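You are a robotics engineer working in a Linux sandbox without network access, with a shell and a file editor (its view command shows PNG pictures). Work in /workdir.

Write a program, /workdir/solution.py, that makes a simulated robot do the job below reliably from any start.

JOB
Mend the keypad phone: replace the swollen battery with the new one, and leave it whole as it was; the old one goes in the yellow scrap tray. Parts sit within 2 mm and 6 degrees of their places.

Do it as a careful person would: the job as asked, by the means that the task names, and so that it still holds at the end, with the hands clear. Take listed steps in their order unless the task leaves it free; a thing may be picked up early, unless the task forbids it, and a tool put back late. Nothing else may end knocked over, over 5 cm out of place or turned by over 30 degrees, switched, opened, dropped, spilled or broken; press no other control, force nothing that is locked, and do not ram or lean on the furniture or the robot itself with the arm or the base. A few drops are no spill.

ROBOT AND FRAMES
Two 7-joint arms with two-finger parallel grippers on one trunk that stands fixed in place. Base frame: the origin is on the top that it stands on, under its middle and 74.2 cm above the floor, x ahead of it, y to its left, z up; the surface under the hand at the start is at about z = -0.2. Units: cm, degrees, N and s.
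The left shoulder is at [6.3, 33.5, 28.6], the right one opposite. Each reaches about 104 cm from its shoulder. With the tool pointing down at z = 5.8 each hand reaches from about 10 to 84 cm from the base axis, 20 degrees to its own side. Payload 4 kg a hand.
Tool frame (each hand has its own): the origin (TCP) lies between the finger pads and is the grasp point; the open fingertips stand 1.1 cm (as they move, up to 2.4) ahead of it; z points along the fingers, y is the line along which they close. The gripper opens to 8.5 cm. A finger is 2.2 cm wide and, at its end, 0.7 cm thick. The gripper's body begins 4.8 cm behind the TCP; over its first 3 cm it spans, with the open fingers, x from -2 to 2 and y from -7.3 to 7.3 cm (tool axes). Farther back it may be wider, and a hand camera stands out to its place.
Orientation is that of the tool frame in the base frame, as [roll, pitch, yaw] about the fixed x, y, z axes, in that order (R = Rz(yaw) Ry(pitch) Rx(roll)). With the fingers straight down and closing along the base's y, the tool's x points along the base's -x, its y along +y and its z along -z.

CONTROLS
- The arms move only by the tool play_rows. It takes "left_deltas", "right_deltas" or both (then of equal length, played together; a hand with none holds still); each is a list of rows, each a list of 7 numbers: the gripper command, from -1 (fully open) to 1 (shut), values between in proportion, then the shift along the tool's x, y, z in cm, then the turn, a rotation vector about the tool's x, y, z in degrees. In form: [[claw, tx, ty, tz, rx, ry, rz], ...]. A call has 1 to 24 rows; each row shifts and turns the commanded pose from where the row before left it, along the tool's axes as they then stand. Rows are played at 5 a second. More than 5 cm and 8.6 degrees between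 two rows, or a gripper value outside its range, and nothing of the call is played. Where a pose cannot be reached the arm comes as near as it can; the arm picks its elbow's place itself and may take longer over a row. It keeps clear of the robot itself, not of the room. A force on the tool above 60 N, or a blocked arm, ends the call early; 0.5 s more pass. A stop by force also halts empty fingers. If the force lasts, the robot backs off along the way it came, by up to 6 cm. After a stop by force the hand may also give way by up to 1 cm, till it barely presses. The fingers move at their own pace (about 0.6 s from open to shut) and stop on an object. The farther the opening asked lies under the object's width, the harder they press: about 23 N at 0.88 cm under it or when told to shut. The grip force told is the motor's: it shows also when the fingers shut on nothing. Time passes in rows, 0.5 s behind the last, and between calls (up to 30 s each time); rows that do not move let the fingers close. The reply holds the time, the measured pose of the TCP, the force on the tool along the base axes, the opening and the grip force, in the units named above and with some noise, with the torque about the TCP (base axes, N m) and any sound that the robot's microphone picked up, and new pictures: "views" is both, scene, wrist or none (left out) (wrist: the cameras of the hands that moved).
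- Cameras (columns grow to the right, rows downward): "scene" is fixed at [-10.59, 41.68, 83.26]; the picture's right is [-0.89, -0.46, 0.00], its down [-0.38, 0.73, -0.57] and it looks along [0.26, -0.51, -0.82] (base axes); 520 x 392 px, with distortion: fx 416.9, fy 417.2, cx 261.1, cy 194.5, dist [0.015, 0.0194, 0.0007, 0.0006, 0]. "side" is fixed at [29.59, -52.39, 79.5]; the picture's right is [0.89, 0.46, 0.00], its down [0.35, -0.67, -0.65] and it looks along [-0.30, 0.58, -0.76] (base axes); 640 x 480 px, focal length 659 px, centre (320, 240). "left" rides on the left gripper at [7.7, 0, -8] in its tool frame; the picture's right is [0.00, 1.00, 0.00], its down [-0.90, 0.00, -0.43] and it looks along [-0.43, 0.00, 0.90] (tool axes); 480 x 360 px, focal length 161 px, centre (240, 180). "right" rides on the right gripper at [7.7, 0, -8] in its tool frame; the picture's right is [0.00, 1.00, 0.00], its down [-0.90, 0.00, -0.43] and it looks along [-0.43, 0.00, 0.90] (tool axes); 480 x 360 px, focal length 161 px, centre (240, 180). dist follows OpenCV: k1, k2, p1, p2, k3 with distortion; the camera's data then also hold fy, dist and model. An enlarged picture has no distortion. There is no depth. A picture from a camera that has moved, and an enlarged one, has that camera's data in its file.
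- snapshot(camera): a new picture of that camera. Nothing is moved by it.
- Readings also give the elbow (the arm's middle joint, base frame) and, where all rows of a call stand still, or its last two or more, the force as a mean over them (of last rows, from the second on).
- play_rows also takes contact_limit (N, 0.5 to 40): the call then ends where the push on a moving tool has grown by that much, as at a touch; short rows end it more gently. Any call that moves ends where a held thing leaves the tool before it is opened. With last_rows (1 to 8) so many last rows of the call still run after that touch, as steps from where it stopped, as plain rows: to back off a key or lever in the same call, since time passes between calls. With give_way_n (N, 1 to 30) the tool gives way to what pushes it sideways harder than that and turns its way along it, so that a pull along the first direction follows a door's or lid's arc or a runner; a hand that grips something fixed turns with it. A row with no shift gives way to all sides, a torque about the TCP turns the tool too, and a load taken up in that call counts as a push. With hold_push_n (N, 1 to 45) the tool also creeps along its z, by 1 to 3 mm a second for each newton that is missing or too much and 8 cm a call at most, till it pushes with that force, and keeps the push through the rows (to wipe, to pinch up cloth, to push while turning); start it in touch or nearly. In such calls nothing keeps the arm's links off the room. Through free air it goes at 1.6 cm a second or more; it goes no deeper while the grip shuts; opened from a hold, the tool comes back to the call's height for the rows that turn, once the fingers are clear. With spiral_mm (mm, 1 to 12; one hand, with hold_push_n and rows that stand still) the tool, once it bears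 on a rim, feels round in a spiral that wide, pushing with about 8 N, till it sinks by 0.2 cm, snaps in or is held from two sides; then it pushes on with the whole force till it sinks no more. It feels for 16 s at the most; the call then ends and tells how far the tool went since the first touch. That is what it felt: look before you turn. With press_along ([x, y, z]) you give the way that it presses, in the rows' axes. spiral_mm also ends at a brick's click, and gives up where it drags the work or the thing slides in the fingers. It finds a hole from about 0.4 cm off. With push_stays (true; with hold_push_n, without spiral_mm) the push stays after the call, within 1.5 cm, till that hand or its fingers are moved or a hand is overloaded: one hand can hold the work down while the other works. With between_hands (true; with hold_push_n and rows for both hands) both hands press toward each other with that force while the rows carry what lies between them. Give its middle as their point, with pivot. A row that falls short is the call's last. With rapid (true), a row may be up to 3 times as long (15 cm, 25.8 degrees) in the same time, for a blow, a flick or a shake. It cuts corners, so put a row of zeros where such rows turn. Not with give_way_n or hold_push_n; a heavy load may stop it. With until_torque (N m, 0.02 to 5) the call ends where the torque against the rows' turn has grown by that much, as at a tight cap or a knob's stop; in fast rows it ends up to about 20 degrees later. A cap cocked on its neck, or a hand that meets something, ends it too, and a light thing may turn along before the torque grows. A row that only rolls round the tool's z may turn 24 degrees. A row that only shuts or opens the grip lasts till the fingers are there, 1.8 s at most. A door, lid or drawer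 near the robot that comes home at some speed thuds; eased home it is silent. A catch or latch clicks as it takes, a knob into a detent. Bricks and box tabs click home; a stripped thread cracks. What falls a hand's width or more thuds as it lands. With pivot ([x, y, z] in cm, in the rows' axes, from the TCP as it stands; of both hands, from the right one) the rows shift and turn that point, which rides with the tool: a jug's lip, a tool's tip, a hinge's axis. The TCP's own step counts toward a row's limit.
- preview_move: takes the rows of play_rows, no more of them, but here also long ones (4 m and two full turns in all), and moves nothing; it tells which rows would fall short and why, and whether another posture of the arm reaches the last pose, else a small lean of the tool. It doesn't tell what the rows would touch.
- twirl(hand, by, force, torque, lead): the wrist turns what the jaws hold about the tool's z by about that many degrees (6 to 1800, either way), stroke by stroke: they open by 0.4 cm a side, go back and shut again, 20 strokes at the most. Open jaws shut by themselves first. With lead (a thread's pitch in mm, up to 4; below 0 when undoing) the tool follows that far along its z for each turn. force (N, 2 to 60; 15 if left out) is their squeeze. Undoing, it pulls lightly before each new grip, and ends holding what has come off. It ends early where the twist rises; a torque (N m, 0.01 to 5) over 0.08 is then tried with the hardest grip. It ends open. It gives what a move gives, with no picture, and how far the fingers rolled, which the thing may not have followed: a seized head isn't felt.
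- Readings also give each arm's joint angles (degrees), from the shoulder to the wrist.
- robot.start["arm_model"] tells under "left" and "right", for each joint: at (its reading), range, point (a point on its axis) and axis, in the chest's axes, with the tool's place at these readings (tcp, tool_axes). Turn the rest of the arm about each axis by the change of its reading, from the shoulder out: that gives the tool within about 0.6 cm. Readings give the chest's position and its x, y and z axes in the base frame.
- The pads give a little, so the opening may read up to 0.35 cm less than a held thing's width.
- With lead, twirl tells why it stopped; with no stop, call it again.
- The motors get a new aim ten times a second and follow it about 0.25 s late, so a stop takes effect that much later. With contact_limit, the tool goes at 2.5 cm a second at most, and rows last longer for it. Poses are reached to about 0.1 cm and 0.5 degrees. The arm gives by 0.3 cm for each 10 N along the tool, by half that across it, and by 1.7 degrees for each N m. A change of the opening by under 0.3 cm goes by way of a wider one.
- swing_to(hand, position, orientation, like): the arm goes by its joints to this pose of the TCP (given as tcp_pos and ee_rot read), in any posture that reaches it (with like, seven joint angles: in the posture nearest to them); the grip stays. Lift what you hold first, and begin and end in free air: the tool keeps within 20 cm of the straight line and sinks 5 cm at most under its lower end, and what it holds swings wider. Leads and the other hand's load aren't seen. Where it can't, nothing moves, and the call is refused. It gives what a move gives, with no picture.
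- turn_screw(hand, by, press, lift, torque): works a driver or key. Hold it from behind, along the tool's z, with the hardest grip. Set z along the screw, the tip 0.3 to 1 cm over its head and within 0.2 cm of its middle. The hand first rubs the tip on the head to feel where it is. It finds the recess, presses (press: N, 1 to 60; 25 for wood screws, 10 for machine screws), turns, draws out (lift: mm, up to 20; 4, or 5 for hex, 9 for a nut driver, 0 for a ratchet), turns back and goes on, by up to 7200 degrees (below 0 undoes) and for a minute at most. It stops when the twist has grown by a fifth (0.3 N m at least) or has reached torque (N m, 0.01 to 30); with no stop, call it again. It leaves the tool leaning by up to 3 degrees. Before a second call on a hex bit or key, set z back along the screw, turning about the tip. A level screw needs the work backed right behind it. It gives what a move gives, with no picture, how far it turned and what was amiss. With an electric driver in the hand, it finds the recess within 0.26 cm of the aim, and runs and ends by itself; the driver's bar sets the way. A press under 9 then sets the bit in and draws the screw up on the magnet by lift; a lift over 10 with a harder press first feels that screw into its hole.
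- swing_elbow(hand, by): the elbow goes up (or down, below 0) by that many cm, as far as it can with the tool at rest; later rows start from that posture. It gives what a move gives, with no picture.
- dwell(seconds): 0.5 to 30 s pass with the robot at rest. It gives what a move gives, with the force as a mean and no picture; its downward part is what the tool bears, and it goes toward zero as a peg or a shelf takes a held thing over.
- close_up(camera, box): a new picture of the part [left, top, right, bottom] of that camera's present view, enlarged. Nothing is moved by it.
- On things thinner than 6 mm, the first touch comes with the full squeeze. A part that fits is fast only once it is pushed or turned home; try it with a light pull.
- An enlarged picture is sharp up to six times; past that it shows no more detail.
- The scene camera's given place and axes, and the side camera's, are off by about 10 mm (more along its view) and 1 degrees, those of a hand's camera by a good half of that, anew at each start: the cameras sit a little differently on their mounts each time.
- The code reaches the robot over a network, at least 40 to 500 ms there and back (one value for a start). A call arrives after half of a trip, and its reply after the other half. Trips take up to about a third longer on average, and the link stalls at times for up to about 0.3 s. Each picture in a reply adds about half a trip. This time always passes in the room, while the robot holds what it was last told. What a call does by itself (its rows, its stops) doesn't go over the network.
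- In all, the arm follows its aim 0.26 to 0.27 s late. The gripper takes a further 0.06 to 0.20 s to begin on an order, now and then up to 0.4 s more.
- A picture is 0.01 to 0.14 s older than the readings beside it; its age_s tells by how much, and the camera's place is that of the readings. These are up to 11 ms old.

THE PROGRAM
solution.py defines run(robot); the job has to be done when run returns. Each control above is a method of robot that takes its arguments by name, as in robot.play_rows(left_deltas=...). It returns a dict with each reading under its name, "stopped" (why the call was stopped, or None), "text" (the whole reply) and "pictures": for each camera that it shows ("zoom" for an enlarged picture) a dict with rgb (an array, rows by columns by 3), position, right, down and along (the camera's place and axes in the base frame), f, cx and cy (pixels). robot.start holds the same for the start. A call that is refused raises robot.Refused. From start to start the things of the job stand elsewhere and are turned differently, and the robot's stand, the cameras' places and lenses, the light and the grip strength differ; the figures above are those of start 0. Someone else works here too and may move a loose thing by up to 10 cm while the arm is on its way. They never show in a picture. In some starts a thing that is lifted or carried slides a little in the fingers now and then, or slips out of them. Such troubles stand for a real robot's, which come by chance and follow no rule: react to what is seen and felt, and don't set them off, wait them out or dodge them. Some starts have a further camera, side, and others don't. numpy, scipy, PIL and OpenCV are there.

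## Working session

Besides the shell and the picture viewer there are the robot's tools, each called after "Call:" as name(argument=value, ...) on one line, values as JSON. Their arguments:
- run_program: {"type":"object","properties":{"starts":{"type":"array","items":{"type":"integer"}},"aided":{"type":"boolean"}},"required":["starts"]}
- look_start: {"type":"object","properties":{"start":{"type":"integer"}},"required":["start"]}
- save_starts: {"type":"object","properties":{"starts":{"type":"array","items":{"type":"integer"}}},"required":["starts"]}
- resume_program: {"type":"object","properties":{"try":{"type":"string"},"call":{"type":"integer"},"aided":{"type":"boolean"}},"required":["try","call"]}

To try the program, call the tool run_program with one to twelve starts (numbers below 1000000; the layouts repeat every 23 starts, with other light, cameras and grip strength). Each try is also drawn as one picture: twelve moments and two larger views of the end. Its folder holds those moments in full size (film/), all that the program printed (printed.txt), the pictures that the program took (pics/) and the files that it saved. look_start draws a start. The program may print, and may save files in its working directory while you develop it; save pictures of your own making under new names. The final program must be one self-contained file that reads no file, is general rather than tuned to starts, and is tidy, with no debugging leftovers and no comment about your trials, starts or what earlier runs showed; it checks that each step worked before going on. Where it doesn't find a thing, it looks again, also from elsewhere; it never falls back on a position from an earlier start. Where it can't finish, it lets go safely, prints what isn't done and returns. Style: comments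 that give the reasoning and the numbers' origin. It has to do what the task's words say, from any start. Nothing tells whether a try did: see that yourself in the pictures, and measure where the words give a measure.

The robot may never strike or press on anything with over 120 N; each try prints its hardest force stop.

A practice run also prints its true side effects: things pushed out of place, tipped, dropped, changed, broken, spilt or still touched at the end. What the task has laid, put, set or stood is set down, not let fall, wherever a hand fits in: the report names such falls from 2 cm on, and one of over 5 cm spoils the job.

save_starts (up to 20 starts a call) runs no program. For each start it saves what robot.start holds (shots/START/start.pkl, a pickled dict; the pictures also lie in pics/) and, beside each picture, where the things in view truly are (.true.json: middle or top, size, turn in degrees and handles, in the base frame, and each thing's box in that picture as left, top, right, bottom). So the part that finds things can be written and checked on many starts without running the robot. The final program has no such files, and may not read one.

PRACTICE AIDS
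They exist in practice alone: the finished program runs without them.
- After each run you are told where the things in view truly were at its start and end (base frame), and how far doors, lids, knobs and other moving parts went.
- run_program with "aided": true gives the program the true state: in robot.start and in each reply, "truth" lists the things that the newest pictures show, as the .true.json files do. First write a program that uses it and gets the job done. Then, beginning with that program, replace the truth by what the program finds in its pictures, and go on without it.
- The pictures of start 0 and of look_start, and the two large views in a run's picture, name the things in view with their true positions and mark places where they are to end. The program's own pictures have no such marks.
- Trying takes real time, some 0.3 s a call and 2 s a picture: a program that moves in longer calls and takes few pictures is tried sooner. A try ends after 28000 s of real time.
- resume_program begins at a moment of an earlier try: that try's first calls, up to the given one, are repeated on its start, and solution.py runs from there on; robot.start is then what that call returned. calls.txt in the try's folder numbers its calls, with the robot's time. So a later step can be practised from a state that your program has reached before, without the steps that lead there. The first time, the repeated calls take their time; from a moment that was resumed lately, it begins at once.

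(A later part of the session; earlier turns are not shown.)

```bash
cd /workdir; ls -R runs/003_start0; cat runs/003_start0/calls.txt; python3 -c "
import cv2,numpy as np,glob
fs=sorted(glob.glob('runs/003_start0/pics/*zoom*.png'))
ims=[cv2.resize(cv2.imread(f),(640,480)) for f in fs]
print([cv2.imread(f).shape for f in fs])
cv2.imwrite('/tmp/m.png',np.vstack([np.hstack(ims[i*3:i*3+3]) for i in range(2)]))
"
```

```text
runs/003_start0:
calls.txt
film
film.png
pics
printed.txt
solution.py

runs/003_start0/film:
00_0s.png
01_0s.png
02_0s.png
03_0s.png
04_0s.png
05_0s.png
06_1s.png
07_1s.png
08_1s.png
09_1s.png
10_1s.png
11_1s.png

runs/003_start0/pics:
000_left.json
000_left.png
000_right.json
000_right.png
000_scene.json
000_scene.png
000_side.json
000_side.png
001_zoom.json
001_zoom.png
002_zoom.json
002_zoom.png
003_zoom.json
003_zoom.png
004_zoom.json
004_zoom.png
005_zoom.json
005_zoom.png
006_zoom.json
006_zoom.png
1 0.1 s close_up
2 0.4 s close_up
3 0.5 s close_up
4 0.6 s close_up
5 0.6 s close_up
6 0.7 s close_up
[(360, 480, 3), (360, 480, 3), (480, 640, 3), (480, 640, 3), (392, 520, 3), (360, 480, 3)]
```

View /tmp/m.png

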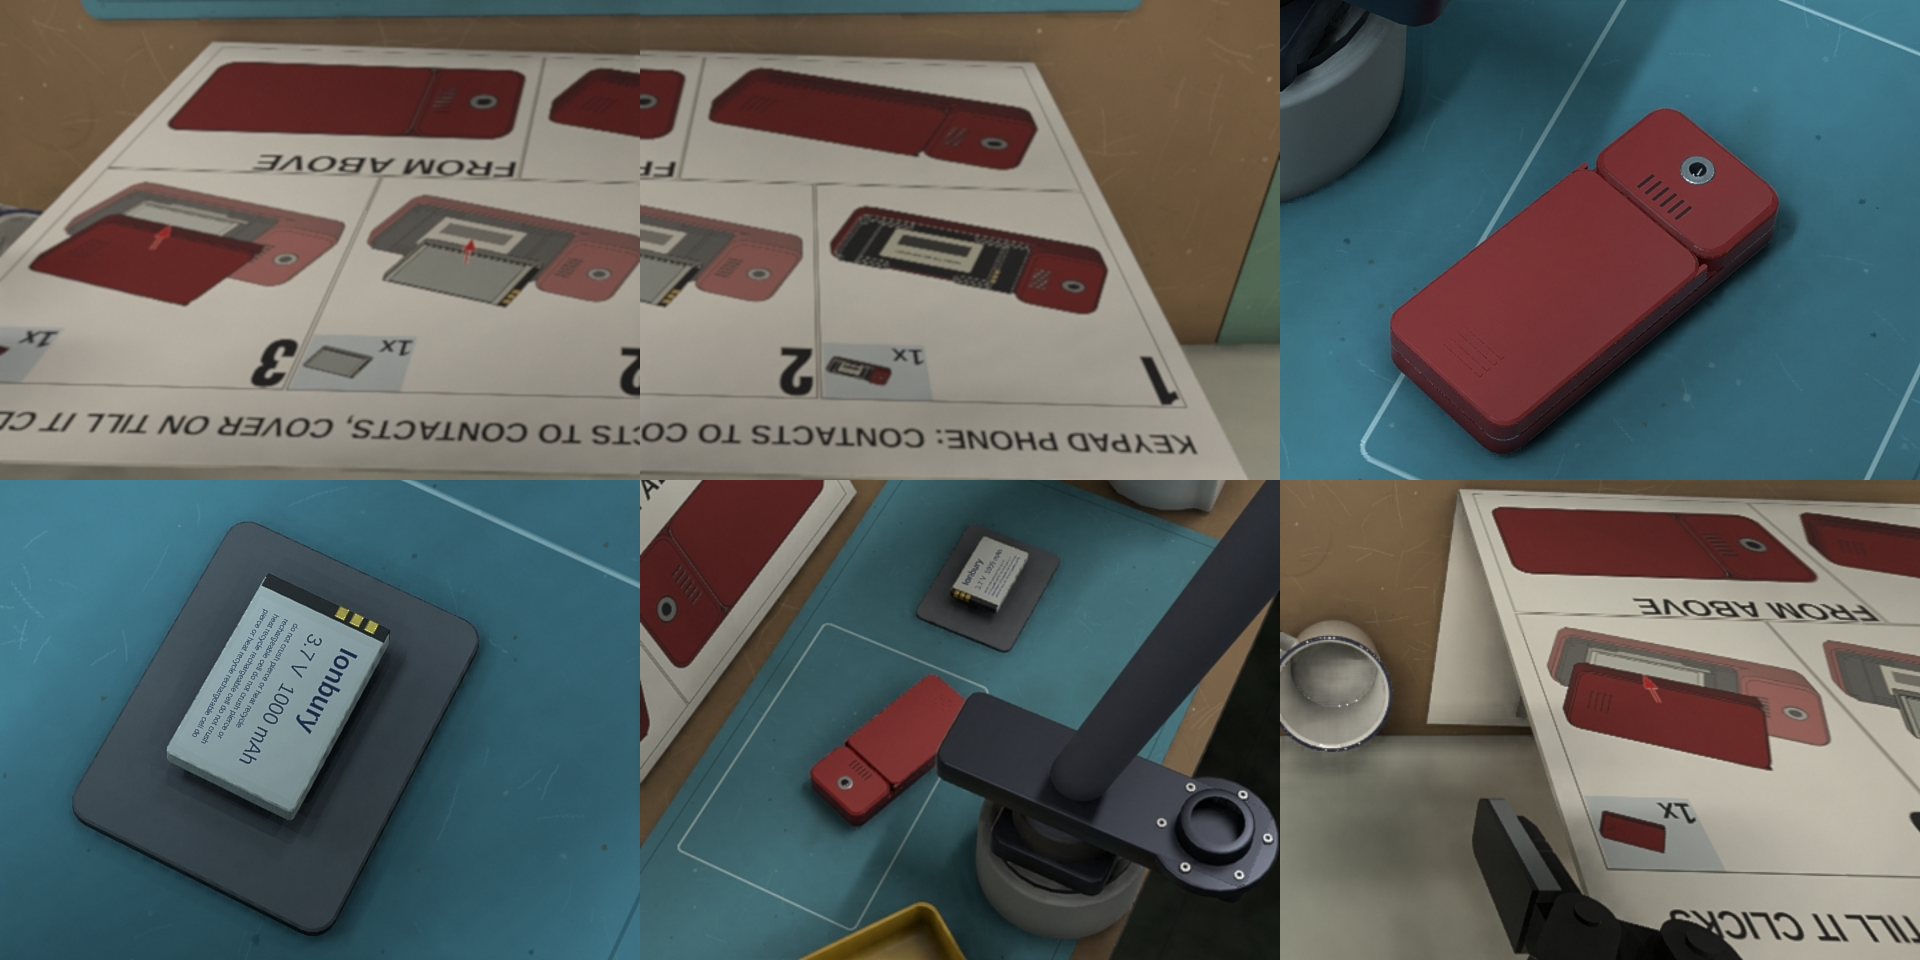

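```bash
cd /workdir; cat > solution.py <<'E'
import numpy as np, cv2
def run(robot):
    r=robot.close_up(camera='scene', box=[280,70,400,160])
    r=robot.close_up(camera='scene', box=[320,110,440,200])
    r=robot.close_up(camera='scene', box=[385,135,505,225])
    r=robot.close_up(camera='scene', box=[255,145,375,235])
    r=robot.close_up(camera='scene', box=[320,190,460,295])
    r=robot.close_up(camera='scene', box=[150,230,340,372])
E
```

```text
(no output)
```

Call:
run_program(starts=[1], aided=true)

```text
start 1: the program ran to its end; ended at 1 s after 6 calls; force stops 0; side effects: none; picture: runs/004_start1/film.png
truly, at the start (base frame, cm): red keypad phone middle [13.4, 0.2, 0.9], turned -90.0 degrees; new battery middle [12.5, -17.0, 1.5], turned -90.0 degrees; battery cover middle [13.4, -1.4, 1.3], turned -90.0 degrees; scrap top [10.1, 16.2, 0.4], turned -61.0 degrees; enamel mug middle [37.0, -31.0, 3.8], turned -125.0 degrees; leaflet middle [33.8, 3.9, 13.1], turned -90.0 degrees; yellow scrap tray middle [10.1, 16.2, 1.5], turned -61.0 degrees
truly, at the end (base frame, cm): red keypad phone middle [13.4, 0.2, 0.9], turned -90.0 degrees; new battery middle [12.5, -17.0, 1.5], turned -90.0 degrees; battery cover middle [13.4, -1.4, 1.3], turned -90.0 degrees; scrap top [10.1, 16.2, 0.4], turned -61.0 degrees; enamel mug middle [37.0, -31.0, 3.8], turned -125.0 degrees; leaflet middle [33.8, 3.9, 13.1], turned -90.0 degrees; yellow scrap tray middle [10.1, 16.2, 1.5], turned -61.0 degrees
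```

```bash
cd /workdir; cat > mont.py <<'E'
import cv2,numpy as np,glob,sys
def mont(fs,cols=3,size=(640,480),out='/tmp/m.png'):
    ims=[]
    for f in fs:
        im=cv2.resize(cv2.imread(f),size,interpolation=cv2.INTER_CUBIC); cv2.putText(im,f.split('/')[-1][:-4],(5,18),0,.55,(0,255,255),1); ims.append(im)
    while len(ims)%cols: ims.append(np.zeros_like(ims[0]))
    cv2.imwrite(out,np.vstack([np.hstack(ims[i:i+cols]) for i in range(0,len(ims),cols)]))
if __name__=='__main__':
    cols=int(sys.argv[1]); w=int(sys.argv[2])
    mont(sys.argv[3:],cols,(w,w*3//4))
E
ls runs; python3 mont.py 3 640 runs/*_start1/pics/*zoom.png
```

```text
003_start0
004_start1
```

View /tmp/m.png

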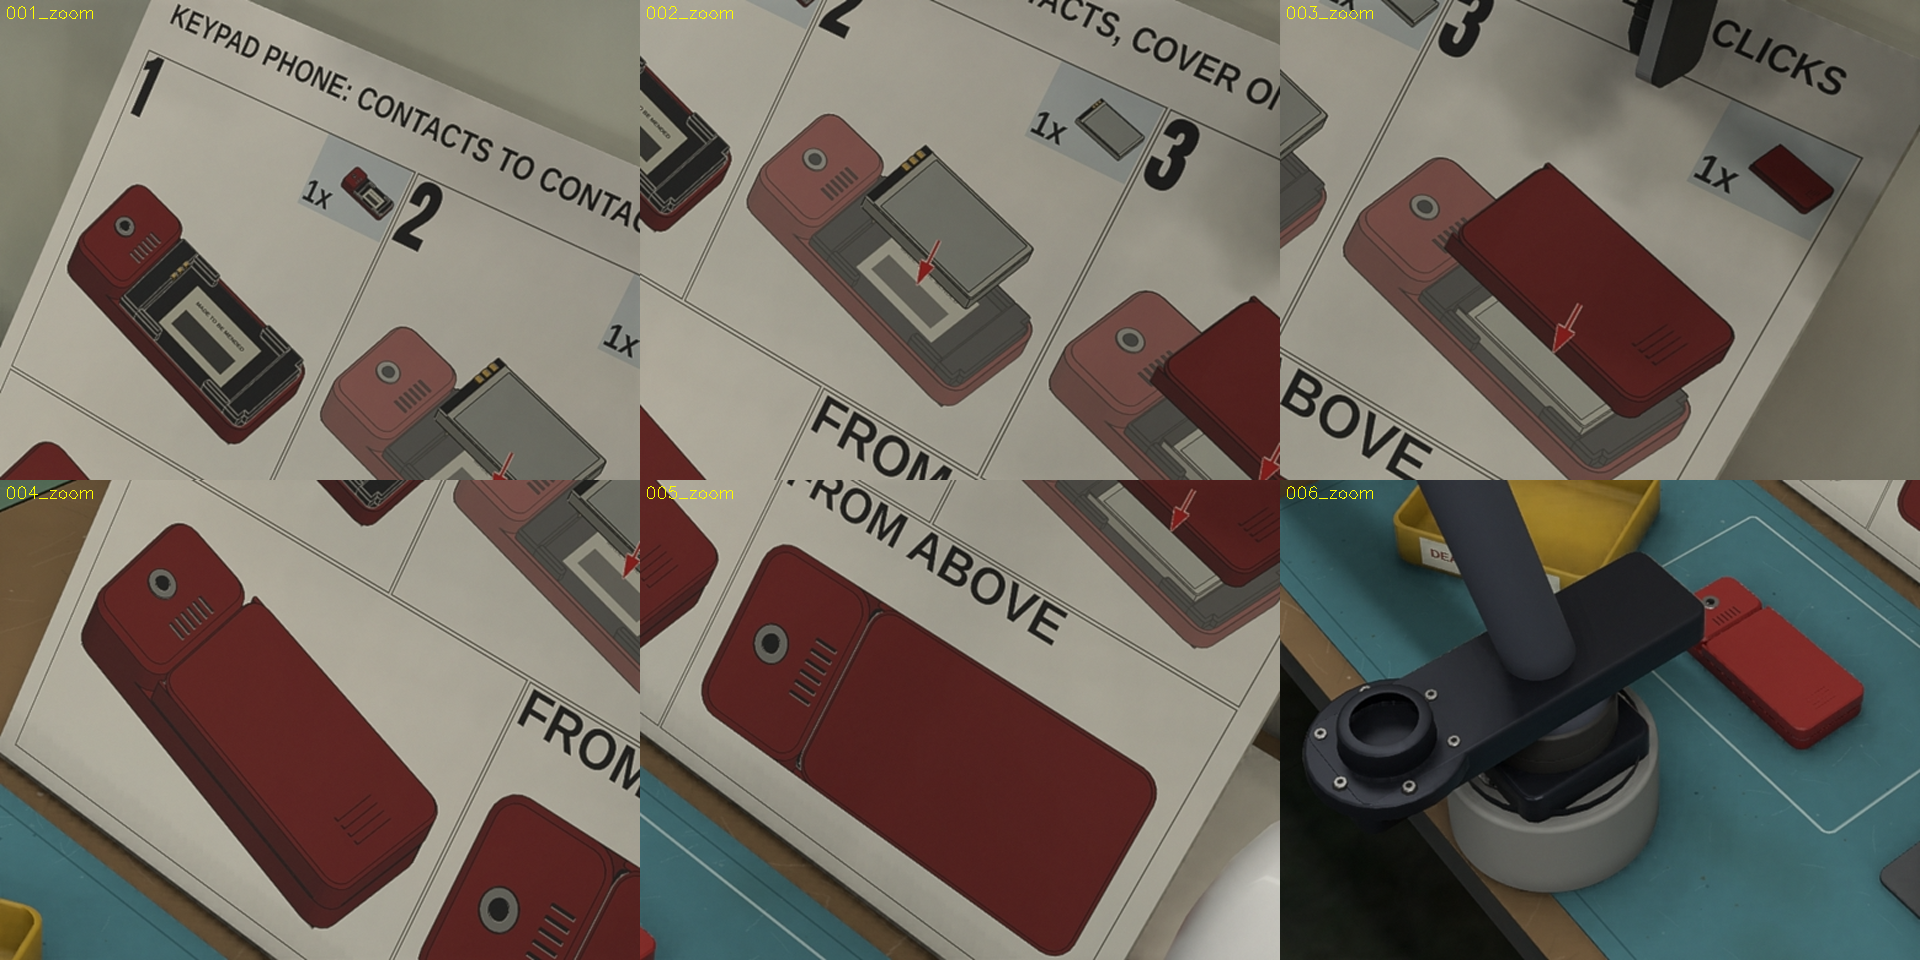

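```bash
cd /workdir; cat > lib.py <<'E'
import numpy as np, cv2, pickle
from scipy.spatial.transform import Rotation as Rot
np.set_printoptions(precision=3, suppress=True)
def eul(e): return Rot.from_euler('xyz', e, degrees=True).as_matrix()
def rz(a): return eul([0,0,a])
def frame(yaw, lean=0.0):
    "tool x heads along yaw; lean>0 tips the hand's back toward +tool x"
    return rz(yaw) @ eul([0,lean,0]) @ eul([180,0,0])
def claw(gap): return float(np.clip(1-2*gap/8.5,-1,1))
class Bot:
    def __init__(s, robot):
        s.robot=robot; s.r=robot.start; s.grip={'left':-1.,'right':-1.}; s.shots=[]
        for h in s.grip:
            s.grip[h]=claw(s.r[h+'_finger_gap']) if s.r[h+'_finger_force']<3 else 1.0
    def pos(s,h): return np.array(s.r[h+'_tcp_pos'])
    def rot(s,h): return eul(s.r[h+'_ee_rot'])
    def rows(s,h,way,step=3.0,turn=8.0):
        p,R=s.pos(h),s.rot(h); out=[]
        for q,Q in way:
            q=np.array(q,float)
            if Q is None: Q=R
            rv=Rot.from_matrix(R.T@Q).as_rotvec(degrees=True)
            n=max(1,int(np.ceil(max(np.linalg.norm(q-p)/step,np.linalg.norm(rv)/turn))))
            d=(q-p)/n
            for i in range(n):
                out.append([s.grip[h],*(R.T@d),*(rv/n)]); R=R@Rot.from_rotvec(rv/n,degrees=True).as_matrix()
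            p=q
        return [[float(v) for v in r] for r in out]
    def play(s,h,rows,**k):
        s.r=s.robot.play_rows(**{h+'_deltas':rows},**k); return s.r
    def go(s,h,p,R=None,step=3.0,turn=8.0,**k):
        rows=s.rows(h,[(p,R)],step,turn)
        for i in range(0,len(rows),24):
            s.play(h,rows[i:i+24],**k)
            if s.r['stopped']: break
        s.show(h,'go %s'%np.array(p))
        return s.r
    def show(s,h,tag=''):
        r=s.r
        extra=[l for l in r['text'].split('\n') if not l.startswith(('time','left_','right_','chest'))]
        print(f"{r['time']:.1f} {h} {tag}: pos",r[h+'_tcp_pos'],'rot',r[h+'_ee_rot'],'F',r[h+'_force'],'T',r[h+'_torque'],'gap',r[h+'_finger_gap'],r[h+'_finger_force'],'J',r[h+'_joint angles'],'stop',r['stopped'],extra)
    def jaw(s,h,gap=None,n=1,**k):
        s.grip[h]=claw(gap); s.play(h,[[s.grip[h],0,0,0,0,0,0]]*n,**k); s.show(h,'jaw %.2f'%gap)
    def snap(s,cam):
        r=s.robot.snapshot(camera=cam); s.keep(r,cam); return r
    def keep(s,r,cam):
        s.shots.append(dict(cam=cam,pic=list(r['pictures'].values())[0],state={k:v for k,v in s.r.items() if k not in('pictures','text')},truth=r.get('truth')))
    def zoom(s,cam,point,half):
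        "enlarged picture round a point, half = half width in cm"
        if cam in('left','right'):
            R=s.rot(cam); c=dict(position=s.pos(cam)+R@[7.7,0,-8],right=R@[0,1,0],down=R@[-.902,0,-.431],along=R@[-.431,0,.902],f=160.8,cx=240,cy=180); W,H=480,360
        else:
            c=s.robot.start['pictures'][cam] if cam in s.robot.start['pictures'] else s.cams[cam]; H,W=c['rgb'].shape[:2]
        d=np.array(point)-c['position']; z=d@c['along']
        u=c['cx']+c['f']*(d@c['right'])/z; v=c['cy']+c['f']*(d@c['down'])/z; hw=min(W/2,c['f']*half/z); hh=hw*H/W
        u=np.clip(u,hw,W-hw); v=np.clip(v,hh,H-hh)
        r=s.robot.close_up(camera=cam,box=[int(u-hw),int(v-hh),int(u+hw),int(v+hh)]); s.keep(r,cam); return r
    def dump(s): pickle.dump(s.shots,open('shots.pkl','wb'))
def truth(r,name):
    t=r['truth']
    if isinstance(t,dict): t=t.get('things',t)
    for x in t:
        if x['name']==name: return x
E
cat > build.sh <<'E'
#!/bin/bash
cat lib.py "$1" > solution.py
E
chmod +x build.sh
cat > e1.py <<'E'
def run(robot):
    b=Bot(robot)
    print(robot.start['truth'])
    ph=truth(robot.start,'red keypad phone'); c=np.array(ph['centre']); yaw=ph['yaw']
    ax=rz(yaw)[:,0]
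    R=frame(yaw)
    print(robot.preview_move(right_deltas=b.rows('right',[(c+[0,0,25],R),(c+ax*2+[0,0,2.3],R)],100,180))['text'])
    b.go('right',[20,-15,27],frame(-90))
    b.snap('right'); b.snap('scene'); b.snap('side')
    b.go('right',c+[2,0,16],R)
    b.snap('right'); b.zoom('right',c,8)
    b.jaw('right',5.6)
    b.go('right',c+ax*2+[2,0,7],R)
    b.snap('right'); b.zoom('right',c,7); b.snap('scene'); b.snap('side')
    b.zoom('right',c-ax*2,3)
    b.go('right',c+[3,-3,14],R)
    b.go('right',c+[5,0,12],frame(-45,0))
    b.snap('right'); b.zoom('right',c,7)
    b.go('right',c+[1,-2,10],frame(-60,25))
    b.snap('right'); b.zoom('right',c,7);b.snap('scene'); b.snap('side')
    b.dump()
E
./build.sh e1.py
```

```text
(no output)
```

Call:
run_program(starts=[1], aided=true)

```text
start 1: the program ran to its end; ended at 17 s after 24 calls; force stops 0; side effects: none; picture: runs/005_start1/film.png
truly, at the start (base frame, cm): red keypad phone middle [13.4, 0.2, 0.9], turned -90.0 degrees; new battery middle [12.5, -17.0, 1.5], turned -90.0 degrees; battery cover middle [13.4, -1.4, 1.3], turned -90.0 degrees; scrap top [10.1, 16.2, 0.4], turned -61.0 degrees; enamel mug middle [37.0, -31.0, 3.8], turned -125.0 degrees; leaflet middle [33.8, 3.9, 13.1], turned -90.0 degrees; yellow scrap tray middle [10.1, 16.2, 1.5], turned -61.0 degrees
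truly, at the end (base frame, cm): red keypad phone middle [13.4, 0.2, 0.9], turned -90.0 degrees; new battery middle [12.5, -17.0, 1.5], turned -90.0 degrees; battery cover middle [13.4, -1.4, 1.3], turned -90.0 degrees; scrap top [10.1, 16.2, 0.4], turned -61.0 degrees; leaflet middle [33.8, 3.9, 13.1], turned -90.0 degrees; yellow scrap tray middle [10.1, 16.2, 1.5], turned -61.0 degrees; enamel mug middle [37.0, -31.0, 3.8], turned -125.0 degrees
.8] F [-0.2, -0.4, 0.4] T [0.0, 0.0, 0.01] gap 8.52 0.1 J [-32.0, 30.9, -115.9, 120.0, 28.4, 76.4, 175.5] stop None ["right joints allow a turn about the tool's z of: [360.0, -50.0]"]
6.6 right go [15.4  0.2 16.9]: pos [15.44, 0.23, 16.88] rot [-180.0, -0.2, -90.0] F [-0.4, 0.2, 0.3] T [0.0, 0.01, -0.01] gap 8.52 0.1 J [22.8, 41.0, -80.0, 115.1, 45.3, 65.1, 147.2] stop None ["right joints allow a turn about the tool's z of: [360.0, -60.0]"]
8.2 right jaw 5.60: pos [15.43, 0.24, 16.87] rot [179.9, 0.0, -90.2] F [-1.2, 0.0, 0.2] T [0.02, 0.01, 0.01] gap 5.64 0.1 J [22.6, 40.9, -80.0, 115.3, 45.4, 64.8, 146.9] stop None ["right joints allow a turn about the tool's z of: [360.0, -60.0]"]
9.7 right go [15.4 -1.8  7.9]: pos [15.4, -1.92, 8.04] rot [179.9, 0.0, -90.2] F [0.3, 0.5, -0.3] T [-0.01, 0.0, -0.03] gap 5.64 0.0 J [27.9, 46.5, -68.4, 125.6, 58.9, 51.8, 136.0] stop None ["right joints allow a turn about the tool's z of: [360.0, -50.0]"]
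11.9 right go [16.4 -2.8 14.9]: pos [16.47, -2.61, 14.86] rot [-179.9, 0.2, -89.7] F [0.2, -0.2, -0.9] T [0.0, 0.03, -0.01] gap 5.64 0.0 J [18.3, 40.7, -79.9, 121.3, 47.8, 60.4, 146.9] stop None ["right joints allow a turn about the tool's z of: [360.0, -60.0]"]
13.8 right go [18.4  0.2 12.9]: pos [18.16, -0.38, 13.4] rot [-180.0, -0.4, -52.5] F [-0.5, 0.1, -1.2] T [-0.02, 0.03, 0.0] gap 5.64 0.1 J [20.1, 54.9, -87.2, 117.6, 59.0, 72.9, 175.6] stop stopped in row 6 (right hand): the arm was blocked (upper arm on something outside); the commanded pose is now the measured one ["right joints allow a turn about the tool's z of: [360.0, -10.0]", 'the right upper arm leant on something, up to 65 N', 'hardest press of base, trunk or arm so far: 63 N', 'stops so far: 1', 'stopped in row 6 (right hand): the arm was blocked (upper arm on something outside); the commanded pose is now the measured one']
15.9 right go [14.4 -1.8 10.9]: pos [16.28, -0.08, 13.79] rot [-178.3, 1.3, -51.5] F [-0.1, -0.4, 0.1] T [-0.02, 0.01, 0.01] gap 5.64 0.1 J [21.2, 54.4, -89.4, 120.0, 60.3, 71.6, 171.9] stop stopped in row 2 (right hand): the arm was blocked (upper arm on something outside); the commanded pose is now the measured one ["right joints allow a turn about the tool's z of: [360.0, -20.0]", 'the right upper arm leant on something, up to 72 N', 'hardest press of base, trunk or arm so far: 71 N', 'stops so far: 2', 'stopped in row 2 (right hand): the arm was blocked (upper arm on something outside); the commanded pose is now the measured one']
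```

```bash
cd /workdir; d=$(ls -d runs/* | tail -1); cat $d/printed.txt; ls $d $d/pics; python3 mont.py 4 500 $(ls $d/pics/*.png | grep -v /000_)
```

```text
[{'name': 'red keypad phone', 'centre': [13.4, 0.2, 0.9], 'size': [10.8, 4.6, 1.7], 'yaw': -90.0, 'tilt': 0, 'foot_top_z': [0.0, 1.7]}, {'name': 'new battery', 'centre': [12.5, -17.0, 1.5], 'size': [5.3, 3.4, 0.6], 'yaw': -90.0, 'tilt': 0, 'foot_top_z': [1.2, 1.8]}, {'name': 'battery cover', 'centre': [13.4, -1.4, 1.3], 'size': [7.6, 4.6, 0.8], 'yaw': -90.0, 'tilt': 0, 'foot_top_z': [0.9, 1.7]}, {'name': 'scrap', 'top': [10.1, 16.2, 0.4], 'size': [11.9, 9.4], 'yaw': -61.0}, {'name': 'enamel mug', 'centre': [37.0, -31.0, 3.8], 'size': [11.8, 8.6, 8.0], 'yaw': -125.0, 'tilt': 0, 'foot_top_z': [-0.2, 7.8], 'handles': [[33.7, -35.7, 4.9]]}, {'name': 'leaflet', 'centre': [33.8, 3.9, 13.1], 'size': [42.0, 19.3, 26.5], 'yaw': -90.0, 'tilt': 0, 'foot_top_z': [-0.2, 26.3]}, {'name': 'yellow scrap tray', 'centre': [10.1, 16.2, 1.5], 'size': [12.5, 10.0, 3.0], 'yaw': -61.0, 'tilt': 0, 'foot_top_z': [0.0, 3.0]}]
every row is in reach
4.0 right go [ 20 -15  27]: pos [20.04, -14.97, 26.94] rot [180.0, 0.0, -89.8] F [-0.2, -0.4, 0.4] T [0.0, 0.0, 0.01] gap 8.52 0.1 J [-32.0, 30.9, -115.9, 120.0, 28.4, 76.4, 175.5] stop None ["right joints allow a turn about the tool's z of: [360.0, -50.0]"]
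6.6 right go [15.4  0.2 16.9]: pos [15.44, 0.23, 16.88] rot [-180.0, -0.2, -90.0] F [-0.4, 0.2, 0.3] T [0.0, 0.01, -0.01] gap 8.52 0.1 J [22.8, 41.0, -80.0, 115.1, 45.3, 65.1, 147.2] stop None ["right joints allow a turn about the tool's z of: [360.0, -60.0]"]
8.2 right jaw 5.60: pos [15.43, 0.24, 16.87] rot [179.9, 0.0, -90.2] F [-1.2, 0.0, 0.2] T [0.02, 0.01, 0.01] gap 5.64 0.1 J [22.6, 40.9, -80.0, 115.3, 45.4, 64.8, 146.9] stop None ["right joints allow a turn about the tool's z of: [360.0, -60.0]"]
9.7 right go [15.4 -1.8  7.9]: pos [15.4, -1.92, 8.04] rot [179.9, 0.0, -90.2] F [0.3, 0.5, -0.3] T [-0.01, 0.0, -0.03] gap 5.64 0.0 J [27.9, 46.5, -68.4, 125.6, 58.9, 51.8, 136.0] stop None ["right joints allow a turn about the tool's z of: [360.0, -50.0]"]
11.9 right go [16.4 -2.8 14.9]: pos [16.47, -2.61, 14.86] rot [-179.9, 0.2, -89.7] F [0.2, -0.2, -0.9] T [0.0, 0.03, -0.01] gap 5.64 0.0 J [18.3, 40.7, -79.9, 121.3, 47.8, 60.4, 146.9] stop None ["right joints allow a turn about the tool's z of: [360.0, -60.0]"]
13.8 right go [18.4  0.2 12.9]: pos [18.16, -0.38, 13.4] rot [-180.0, -0.4, -52.5] F [-0.5, 0.1, -1.2] T [-0.02, 0.03, 0.0] gap 5.64 0.1 J [20.1, 54.9, -87.2, 117.6, 59.0, 72.9, 175.6] stop stopped in row 6 (right hand): the arm was blocked (upper arm on something outside); the commanded pose is now the measured one ["right joints allow a turn about the tool's z of: [360.0, -10.0]", 'the right upper arm leant on something, up to 65 N', 'hardest press of base, trunk or arm so far: 63 N', 'stops so far: 1', 'stopped in row 6 (right hand): the arm was blocked (upper arm on something outside); the commanded pose is now the measured one']
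15.9 right go [14.4 -1.8 10.9]: pos [16.28, -0.08, 13.79] rot [-178.3, 1.3, -51.5] F [-0.1, -0.4, 0.1] T [-0.02, 0.01, 0.01] gap 5.64 0.1 J [21.2, 54.4, -89.4, 120.0, 60.3, 71.6, 171.9] stop stopped in row 2 (right hand): the arm was blocked (upper arm on something outside); the commanded pose is now the measured one ["right joints allow a turn about the tool's z of: [360.0, -20.0]", 'the right upper arm leant on something, up to 72 N', 'hardest press of base, trunk or arm so far: 71 N', 'stops so far: 2', 'stopped in row 2 (right hand): the arm was blocked (upper arm on something outside); the commanded pose is now the measured one']
runs/005_start1:
calls.txt
film
film.png
pics
printed.txt
shots.pkl
solution.py

runs/005_start1/pics:
000_left.json
000_left.png
000_right.json
000_right.png
000_scene.json
000_scene.png
000_side.json
000_side.png
003_right.json
003_right.png
004_scene.json
004_scene.png
005_side.json
005_side.png
007_right.json
007_right.png
008_zoom.json
008_zoom.png
012_right.json
012_right.png
013_zoom.json
013_zoom.png
014_scene.json
014_scene.png
015_side.json
015_side.png
016_zoom.json
016_zoom.png
019_right.json
019_right.png
020_zoom.json
020_zoom.png
023_right.json
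023_right.png
024_zoom.json
024_zoom.png
025_scene.json
025_scene.png
026_side.json
026_side.png
```

View /tmp/m.png

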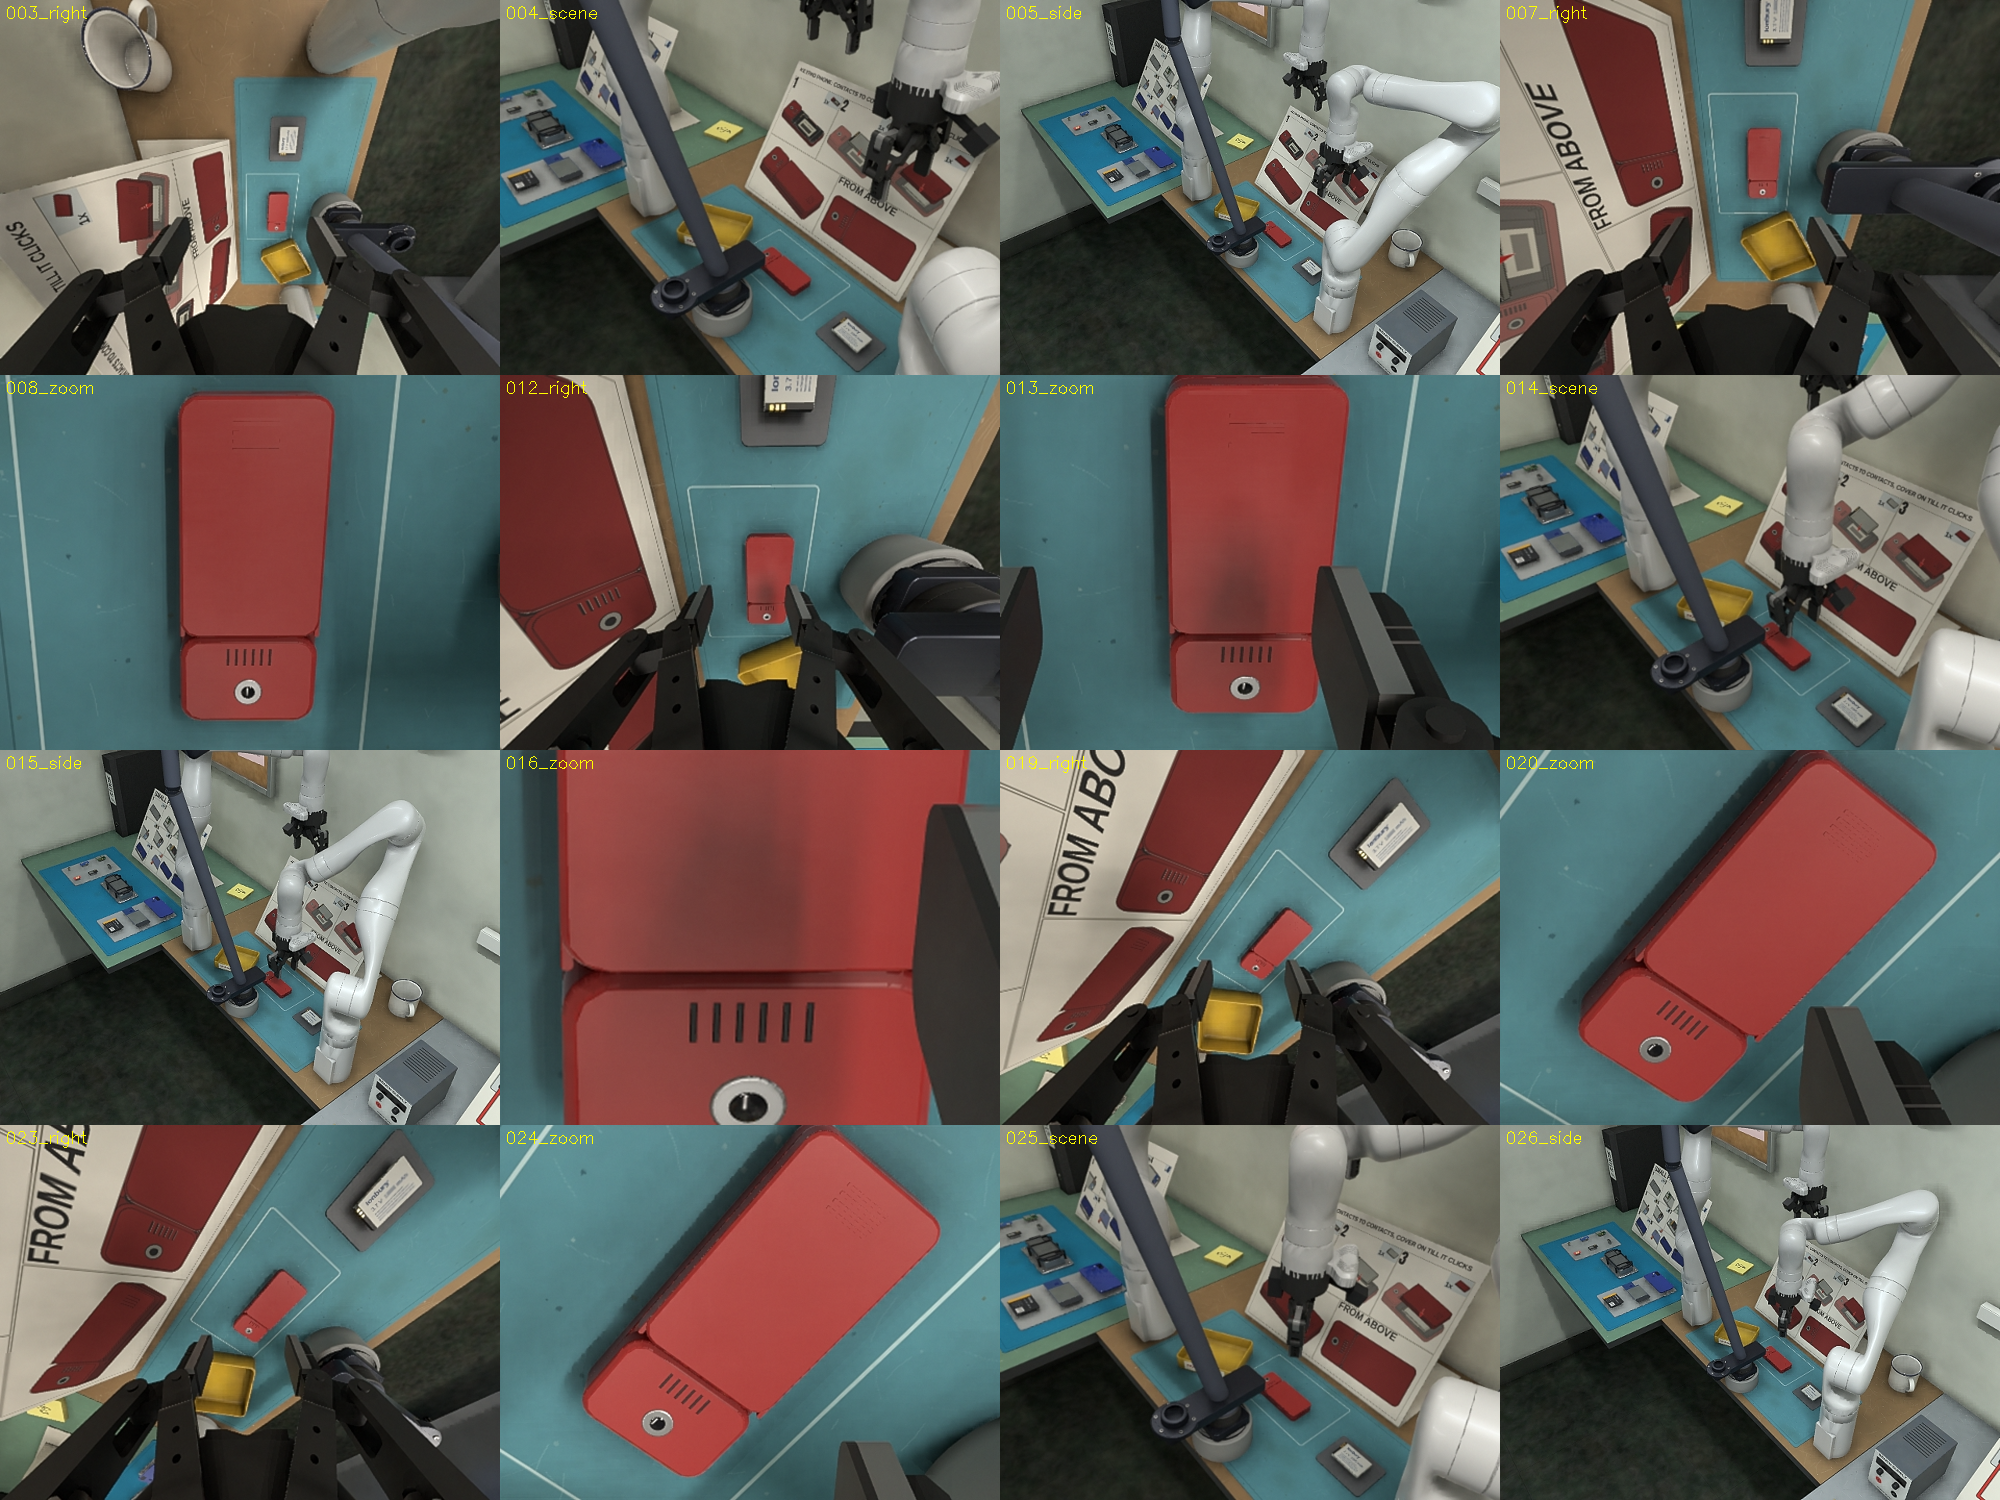

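```bash
cd /workdir; cat > kin.py <<'E'
import numpy as np, pickle
from scipy.spatial.transform import Rotation as Rot
from lib import *
st=pickle.load(open('shots/1/start.pkl','rb'))
def fk(m,q,chest=np.array([0,0,28.58])):
    R=np.eye(3); t=np.zeros(3); pts=[]; axs=[]
    for i in range(7):
        p=R@np.array(m['point'][i])+t; a=R@np.array(m['axis'][i]); a/=np.linalg.norm(a)
        pts.append(p+chest); axs.append(a)
        Q=Rot.from_rotvec(a*np.radians(q[i]-m['at'][i])).as_matrix()
        R=Q@R; t=Q@(t-p)+p
    return R@np.array(m['tcp'])+t+chest, R@np.array(m['tool_axes']).T, np.array(pts), np.array(axs)
if __name__=='__main__':
    m=st['arm_model']['right']
    print(m['at'],st['arm_model']['left']['at'])
    for q in ([20.1, 54.9, -87.2, 117.6, 59.0, 72.9, 175.6],[21.2, 54.4, -89.4, 120.0, 60.3, 71.6, 171.9],[27.9, 46.5, -68.4, 125.6, 58.9, 51.8, 136.0],[0]*7):
        p,R,pts,ax=fk(m,q); print(p,Rot.from_matrix(R).as_euler('xyz',degrees=True),pts[3],pts[5])
    print(pts,ax,R)
    p,R,pts,ax=fk(st['arm_model']['left'],[0]*7); print(pts,ax,R,p)
    for s in range(23):
        d=pickle.load(open(f'shots/{s}/start.pkl','rb')); print(s,d['left_joint angles'],d['right_joint angles'],d['left_ee_rot'],d['right_ee_rot'])
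E
python3 kin.py; python3 mont.py 2 960 runs/005_start1/pics/{003,007,012,019}_right.png
```

```text
[0.38, 6.68, -33.24, 107.86, 3.99, 66.59, 144.96] [9.03, 7.25, -28.4, 92.24, 3.48, 81.39, 142.25]
[18.156 -0.366 13.385] [-179.966   -0.47   -52.498] [ 38.371 -22.368  53.296] [17.994 -0.162 44.334]
[16.266 -0.093 13.804] [-178.368    1.265  -51.447] [ 37.967 -21.85   53.593] [16.009 -1.162 44.734]
[15.371 -1.95   8.035] [179.881  -0.063 -90.245] [ 33.048 -19.74   57.973] [15.444 -1.901 38.985]
[  5.994 -32.866 133.041] [  0.007   0.    179.999] [  5.999 -33.539  70.655] [  5.992 -32.885 102.091]
[[  6.    -33.     15.75 ]
 [  5.996 -33.54   28.58 ]
 [  5.994 -34.176  49.623]
 [  5.999 -33.539  70.655]
 [  5.992 -32.895  91.493]
 [  5.992 -32.885 102.091]
 [  5.996 -32.868 118.841]] [[ 0.  0.  1.]
 [ 0.  1.  0.]
 [ 0. -0. -1.]
 [ 0.  1. -0.]
 [ 0. -0. -1.]
 [ 0.  1. -0.]
 [ 0. -0. -1.]] [[-1. -0. -0.]
 [ 0. -1.  0.]
 [-0.  0.  1.]]
[[  6.     33.     15.75 ]
 [  5.996  33.536  28.58 ]
 [  6.004  34.172  49.619]
 [  5.996  33.533  70.658]
 [  5.994  32.893  91.505]
 [  5.998  32.881 102.095]
 [  5.994  32.859 118.835]] [[ 0.  0. -1.]
 [-0.  1.  0.]
 [-0. -0.  1.]
 [-0.  1.  0.]
 [-0. -0.  1.]
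 [ 0.  1.  0.]
 [ 0. -0.  1.]] [[-1. -0.  0.]
 [ 0. -1. -0.]
 [ 0. -0.  1.]] [  5.997  32.858 133.045]
0 [30.8, 14.7, -13.7, 82.4, 3.5, 83.3, 135.6] [-109.0, -40.0, -74.0, 113.7, -38.7, 81.6, -133.7] [180.0, 0.0, -180.0] [-180.0, 0.1, -180.0]
1 [9.0, 7.3, -28.4, 92.2, 3.5, 81.4, 142.3] [0.4, 6.7, -33.2, 107.9, 4.0, 66.6, 145.0] [180.0, 0.0, 180.0] [-180.0, 0.0, -180.0]
2 [33.4, 16.4, -9.3, 94.6, 2.8, 69.2, 136.8] [127.5, -35.0, 73.3, 97.1, 33.4, 93.4, 124.7] [180.0, 0.0, 180.0] [-180.0, 0.1, 179.9]
3 [18.1, 0.9, -9.9, 108.1, 0.2, 70.9, 151.9] [18.2, 11.7, -23.8, 90.4, 4.8, 78.8, 137.5] [-180.0, 0.0, 180.0] [180.0, 0.0, -180.0]
4 [12.3, 8.2, -26.3, 91.1, 3.7, 81.6, 141.2] [1.5, 5.5, -33.0, 98.9, 3.1, 76.5, 144.9] [180.0, 0.0, -180.0] [-180.0, 0.0, 180.0]
5 [17.6, 10.1, -23.0, 88.8, 4.0, 82.0, 139.2] [-45.3, 36.1, -101.2, 95.1, 35.3, 92.4, 123.2] [180.0, 0.0, -180.0] [-180.0, 0.0, -180.0]
6 [54.8, -14.0, 29.2, 121.5, 7.2, 70.9, 151.4] [30.4, 13.6, -12.7, 83.8, 3.0, 83.0, 136.9] [180.0, 0.0, -180.0] [180.0, 0.0, -180.0]
7 [10.4, 8.7, -28.9, 90.7, 4.3, 81.6, 140.4] [25.5, 0.2, -3.2, 102.1, 0.0, 77.7, 151.3] [180.0, 0.0, -180.0] [180.0, 0.0, 180.0]
8 [41.8, 18.3, -2.2, 87.2, 0.7, 74.5, 135.9] [120.5, -39.7, 63.4, 101.4, 35.2, 97.3, 121.6] [180.0, 0.0, -180.0] [-180.0, 0.0, 179.9]
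9 [28.2, 15.3, -15.8, 90.6, 4.3, 74.7, 135.4] [-109.7, -43.6, -65.4, 100.8, -39.4, 98.4, -134.8] [-180.0, 0.0, -180.0] [-180.0, 0.0, -180.0]
10 [19.5, 10.9, -21.8, 87.8, 4.1, 82.1, 138.5] [4.8, 4.7, -26.2, 109.7, 2.3, 66.1, 148.1] [180.0, 0.0, 180.0] [180.0, 0.0, -180.0]
11 [15.4, 10.0, -25.2, 89.1, 4.3, 81.9, 139.1] [11.0, 2.1, -19.0, 103.4, 0.7, 74.6, 149.9] [-180.0, 0.0, -180.0] [-180.0, 0.0, 180.0]
12 [33.9, 21.8, -16.7, 84.6, 6.4, 74.5, 128.8] [-103.6, -32.7, -68.8, 108.3, -30.4, 85.5, -138.9] [180.0, 0.0, 180.0] [180.0, 0.1, 180.0]
13 [21.3, 11.7, -20.8, 86.8, 4.2, 82.3, 137.7] [126.5, -38.0, 69.2, 98.3, 35.4, 95.8, 121.8] [-180.0, 0.0, -180.0] [180.0, 0.1, 179.9]
14 [22.1, 11.2, -19.4, 87.2, 3.7, 82.2, 138.4] [-42.6, 15.9, -73.9, 92.5, 15.3, 83.2, 147.5] [180.0, 0.0, 180.0] [180.0, 0.0, -180.0]
15 [5.9, 6.7, -31.0, 92.9, 3.5, 81.3, 142.8] [1.6, 5.6, -32.8, 100.3, 3.2, 75.0, 144.9] [180.0, 0.0, 180.0] [180.0, 0.0, 180.0]
16 [31.6, 16.2, -13.9, 84.6, 3.9, 79.7, 134.3] [122.1, -36.4, 68.2, 99.8, 33.6, 94.6, 124.5] [-180.0, 0.0, -180.0] [-180.0, 0.1, 179.9]
17 [-29.2, 9.6, -51.2, 96.9, 7.6, 77.2, 156.6] [1.2, 9.8, -34.6, 110.1, 6.3, 62.0, 141.6] [180.0, 0.0, 180.0] [-180.0, 0.0, -180.0]
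18 [-8.4, 7.2, -26.9, 97.9, 3.4, 75.7, 160.9] [23.4, 11.7, -18.5, 86.5, 3.7, 82.4, 137.9] [180.0, 0.0, 180.0] [180.0, 0.0, 180.0]
19 [21.2, 10.8, -19.5, 90.1, 3.6, 79.8, 139.1] [2.7, 4.3, -26.3, 115.0, 2.2, 61.2, 150.0] [180.0, 0.0, -180.0] [-180.0, 0.0, -180.0]
20 [108.0, -30.2, 66.2, 102.9, 27.4, 90.2, 135.1] [25.1, 12.1, -17.1, 85.9, 3.6, 82.5, 137.7] [-180.0, 0.0, -180.0] [180.0, 0.0, -180.0]
21 [15.8, 2.5, -14.8, 102.1, 0.7, 75.4, 149.3] [9.0, 7.0, -28.1, 92.5, 3.3, 81.4, 142.5] [-180.0, 0.0, -180.0] [-180.0, 0.0, -180.0]
22 [15.2, 10.6, -26.3, 88.4, 4.7, 82.1, 138.3] [-45.6, 37.5, -101.5, 97.9, 36.6, 90.7, 121.7] [180.0, 0.0, -180.0] [180.0, 0.0, -180.0]
```

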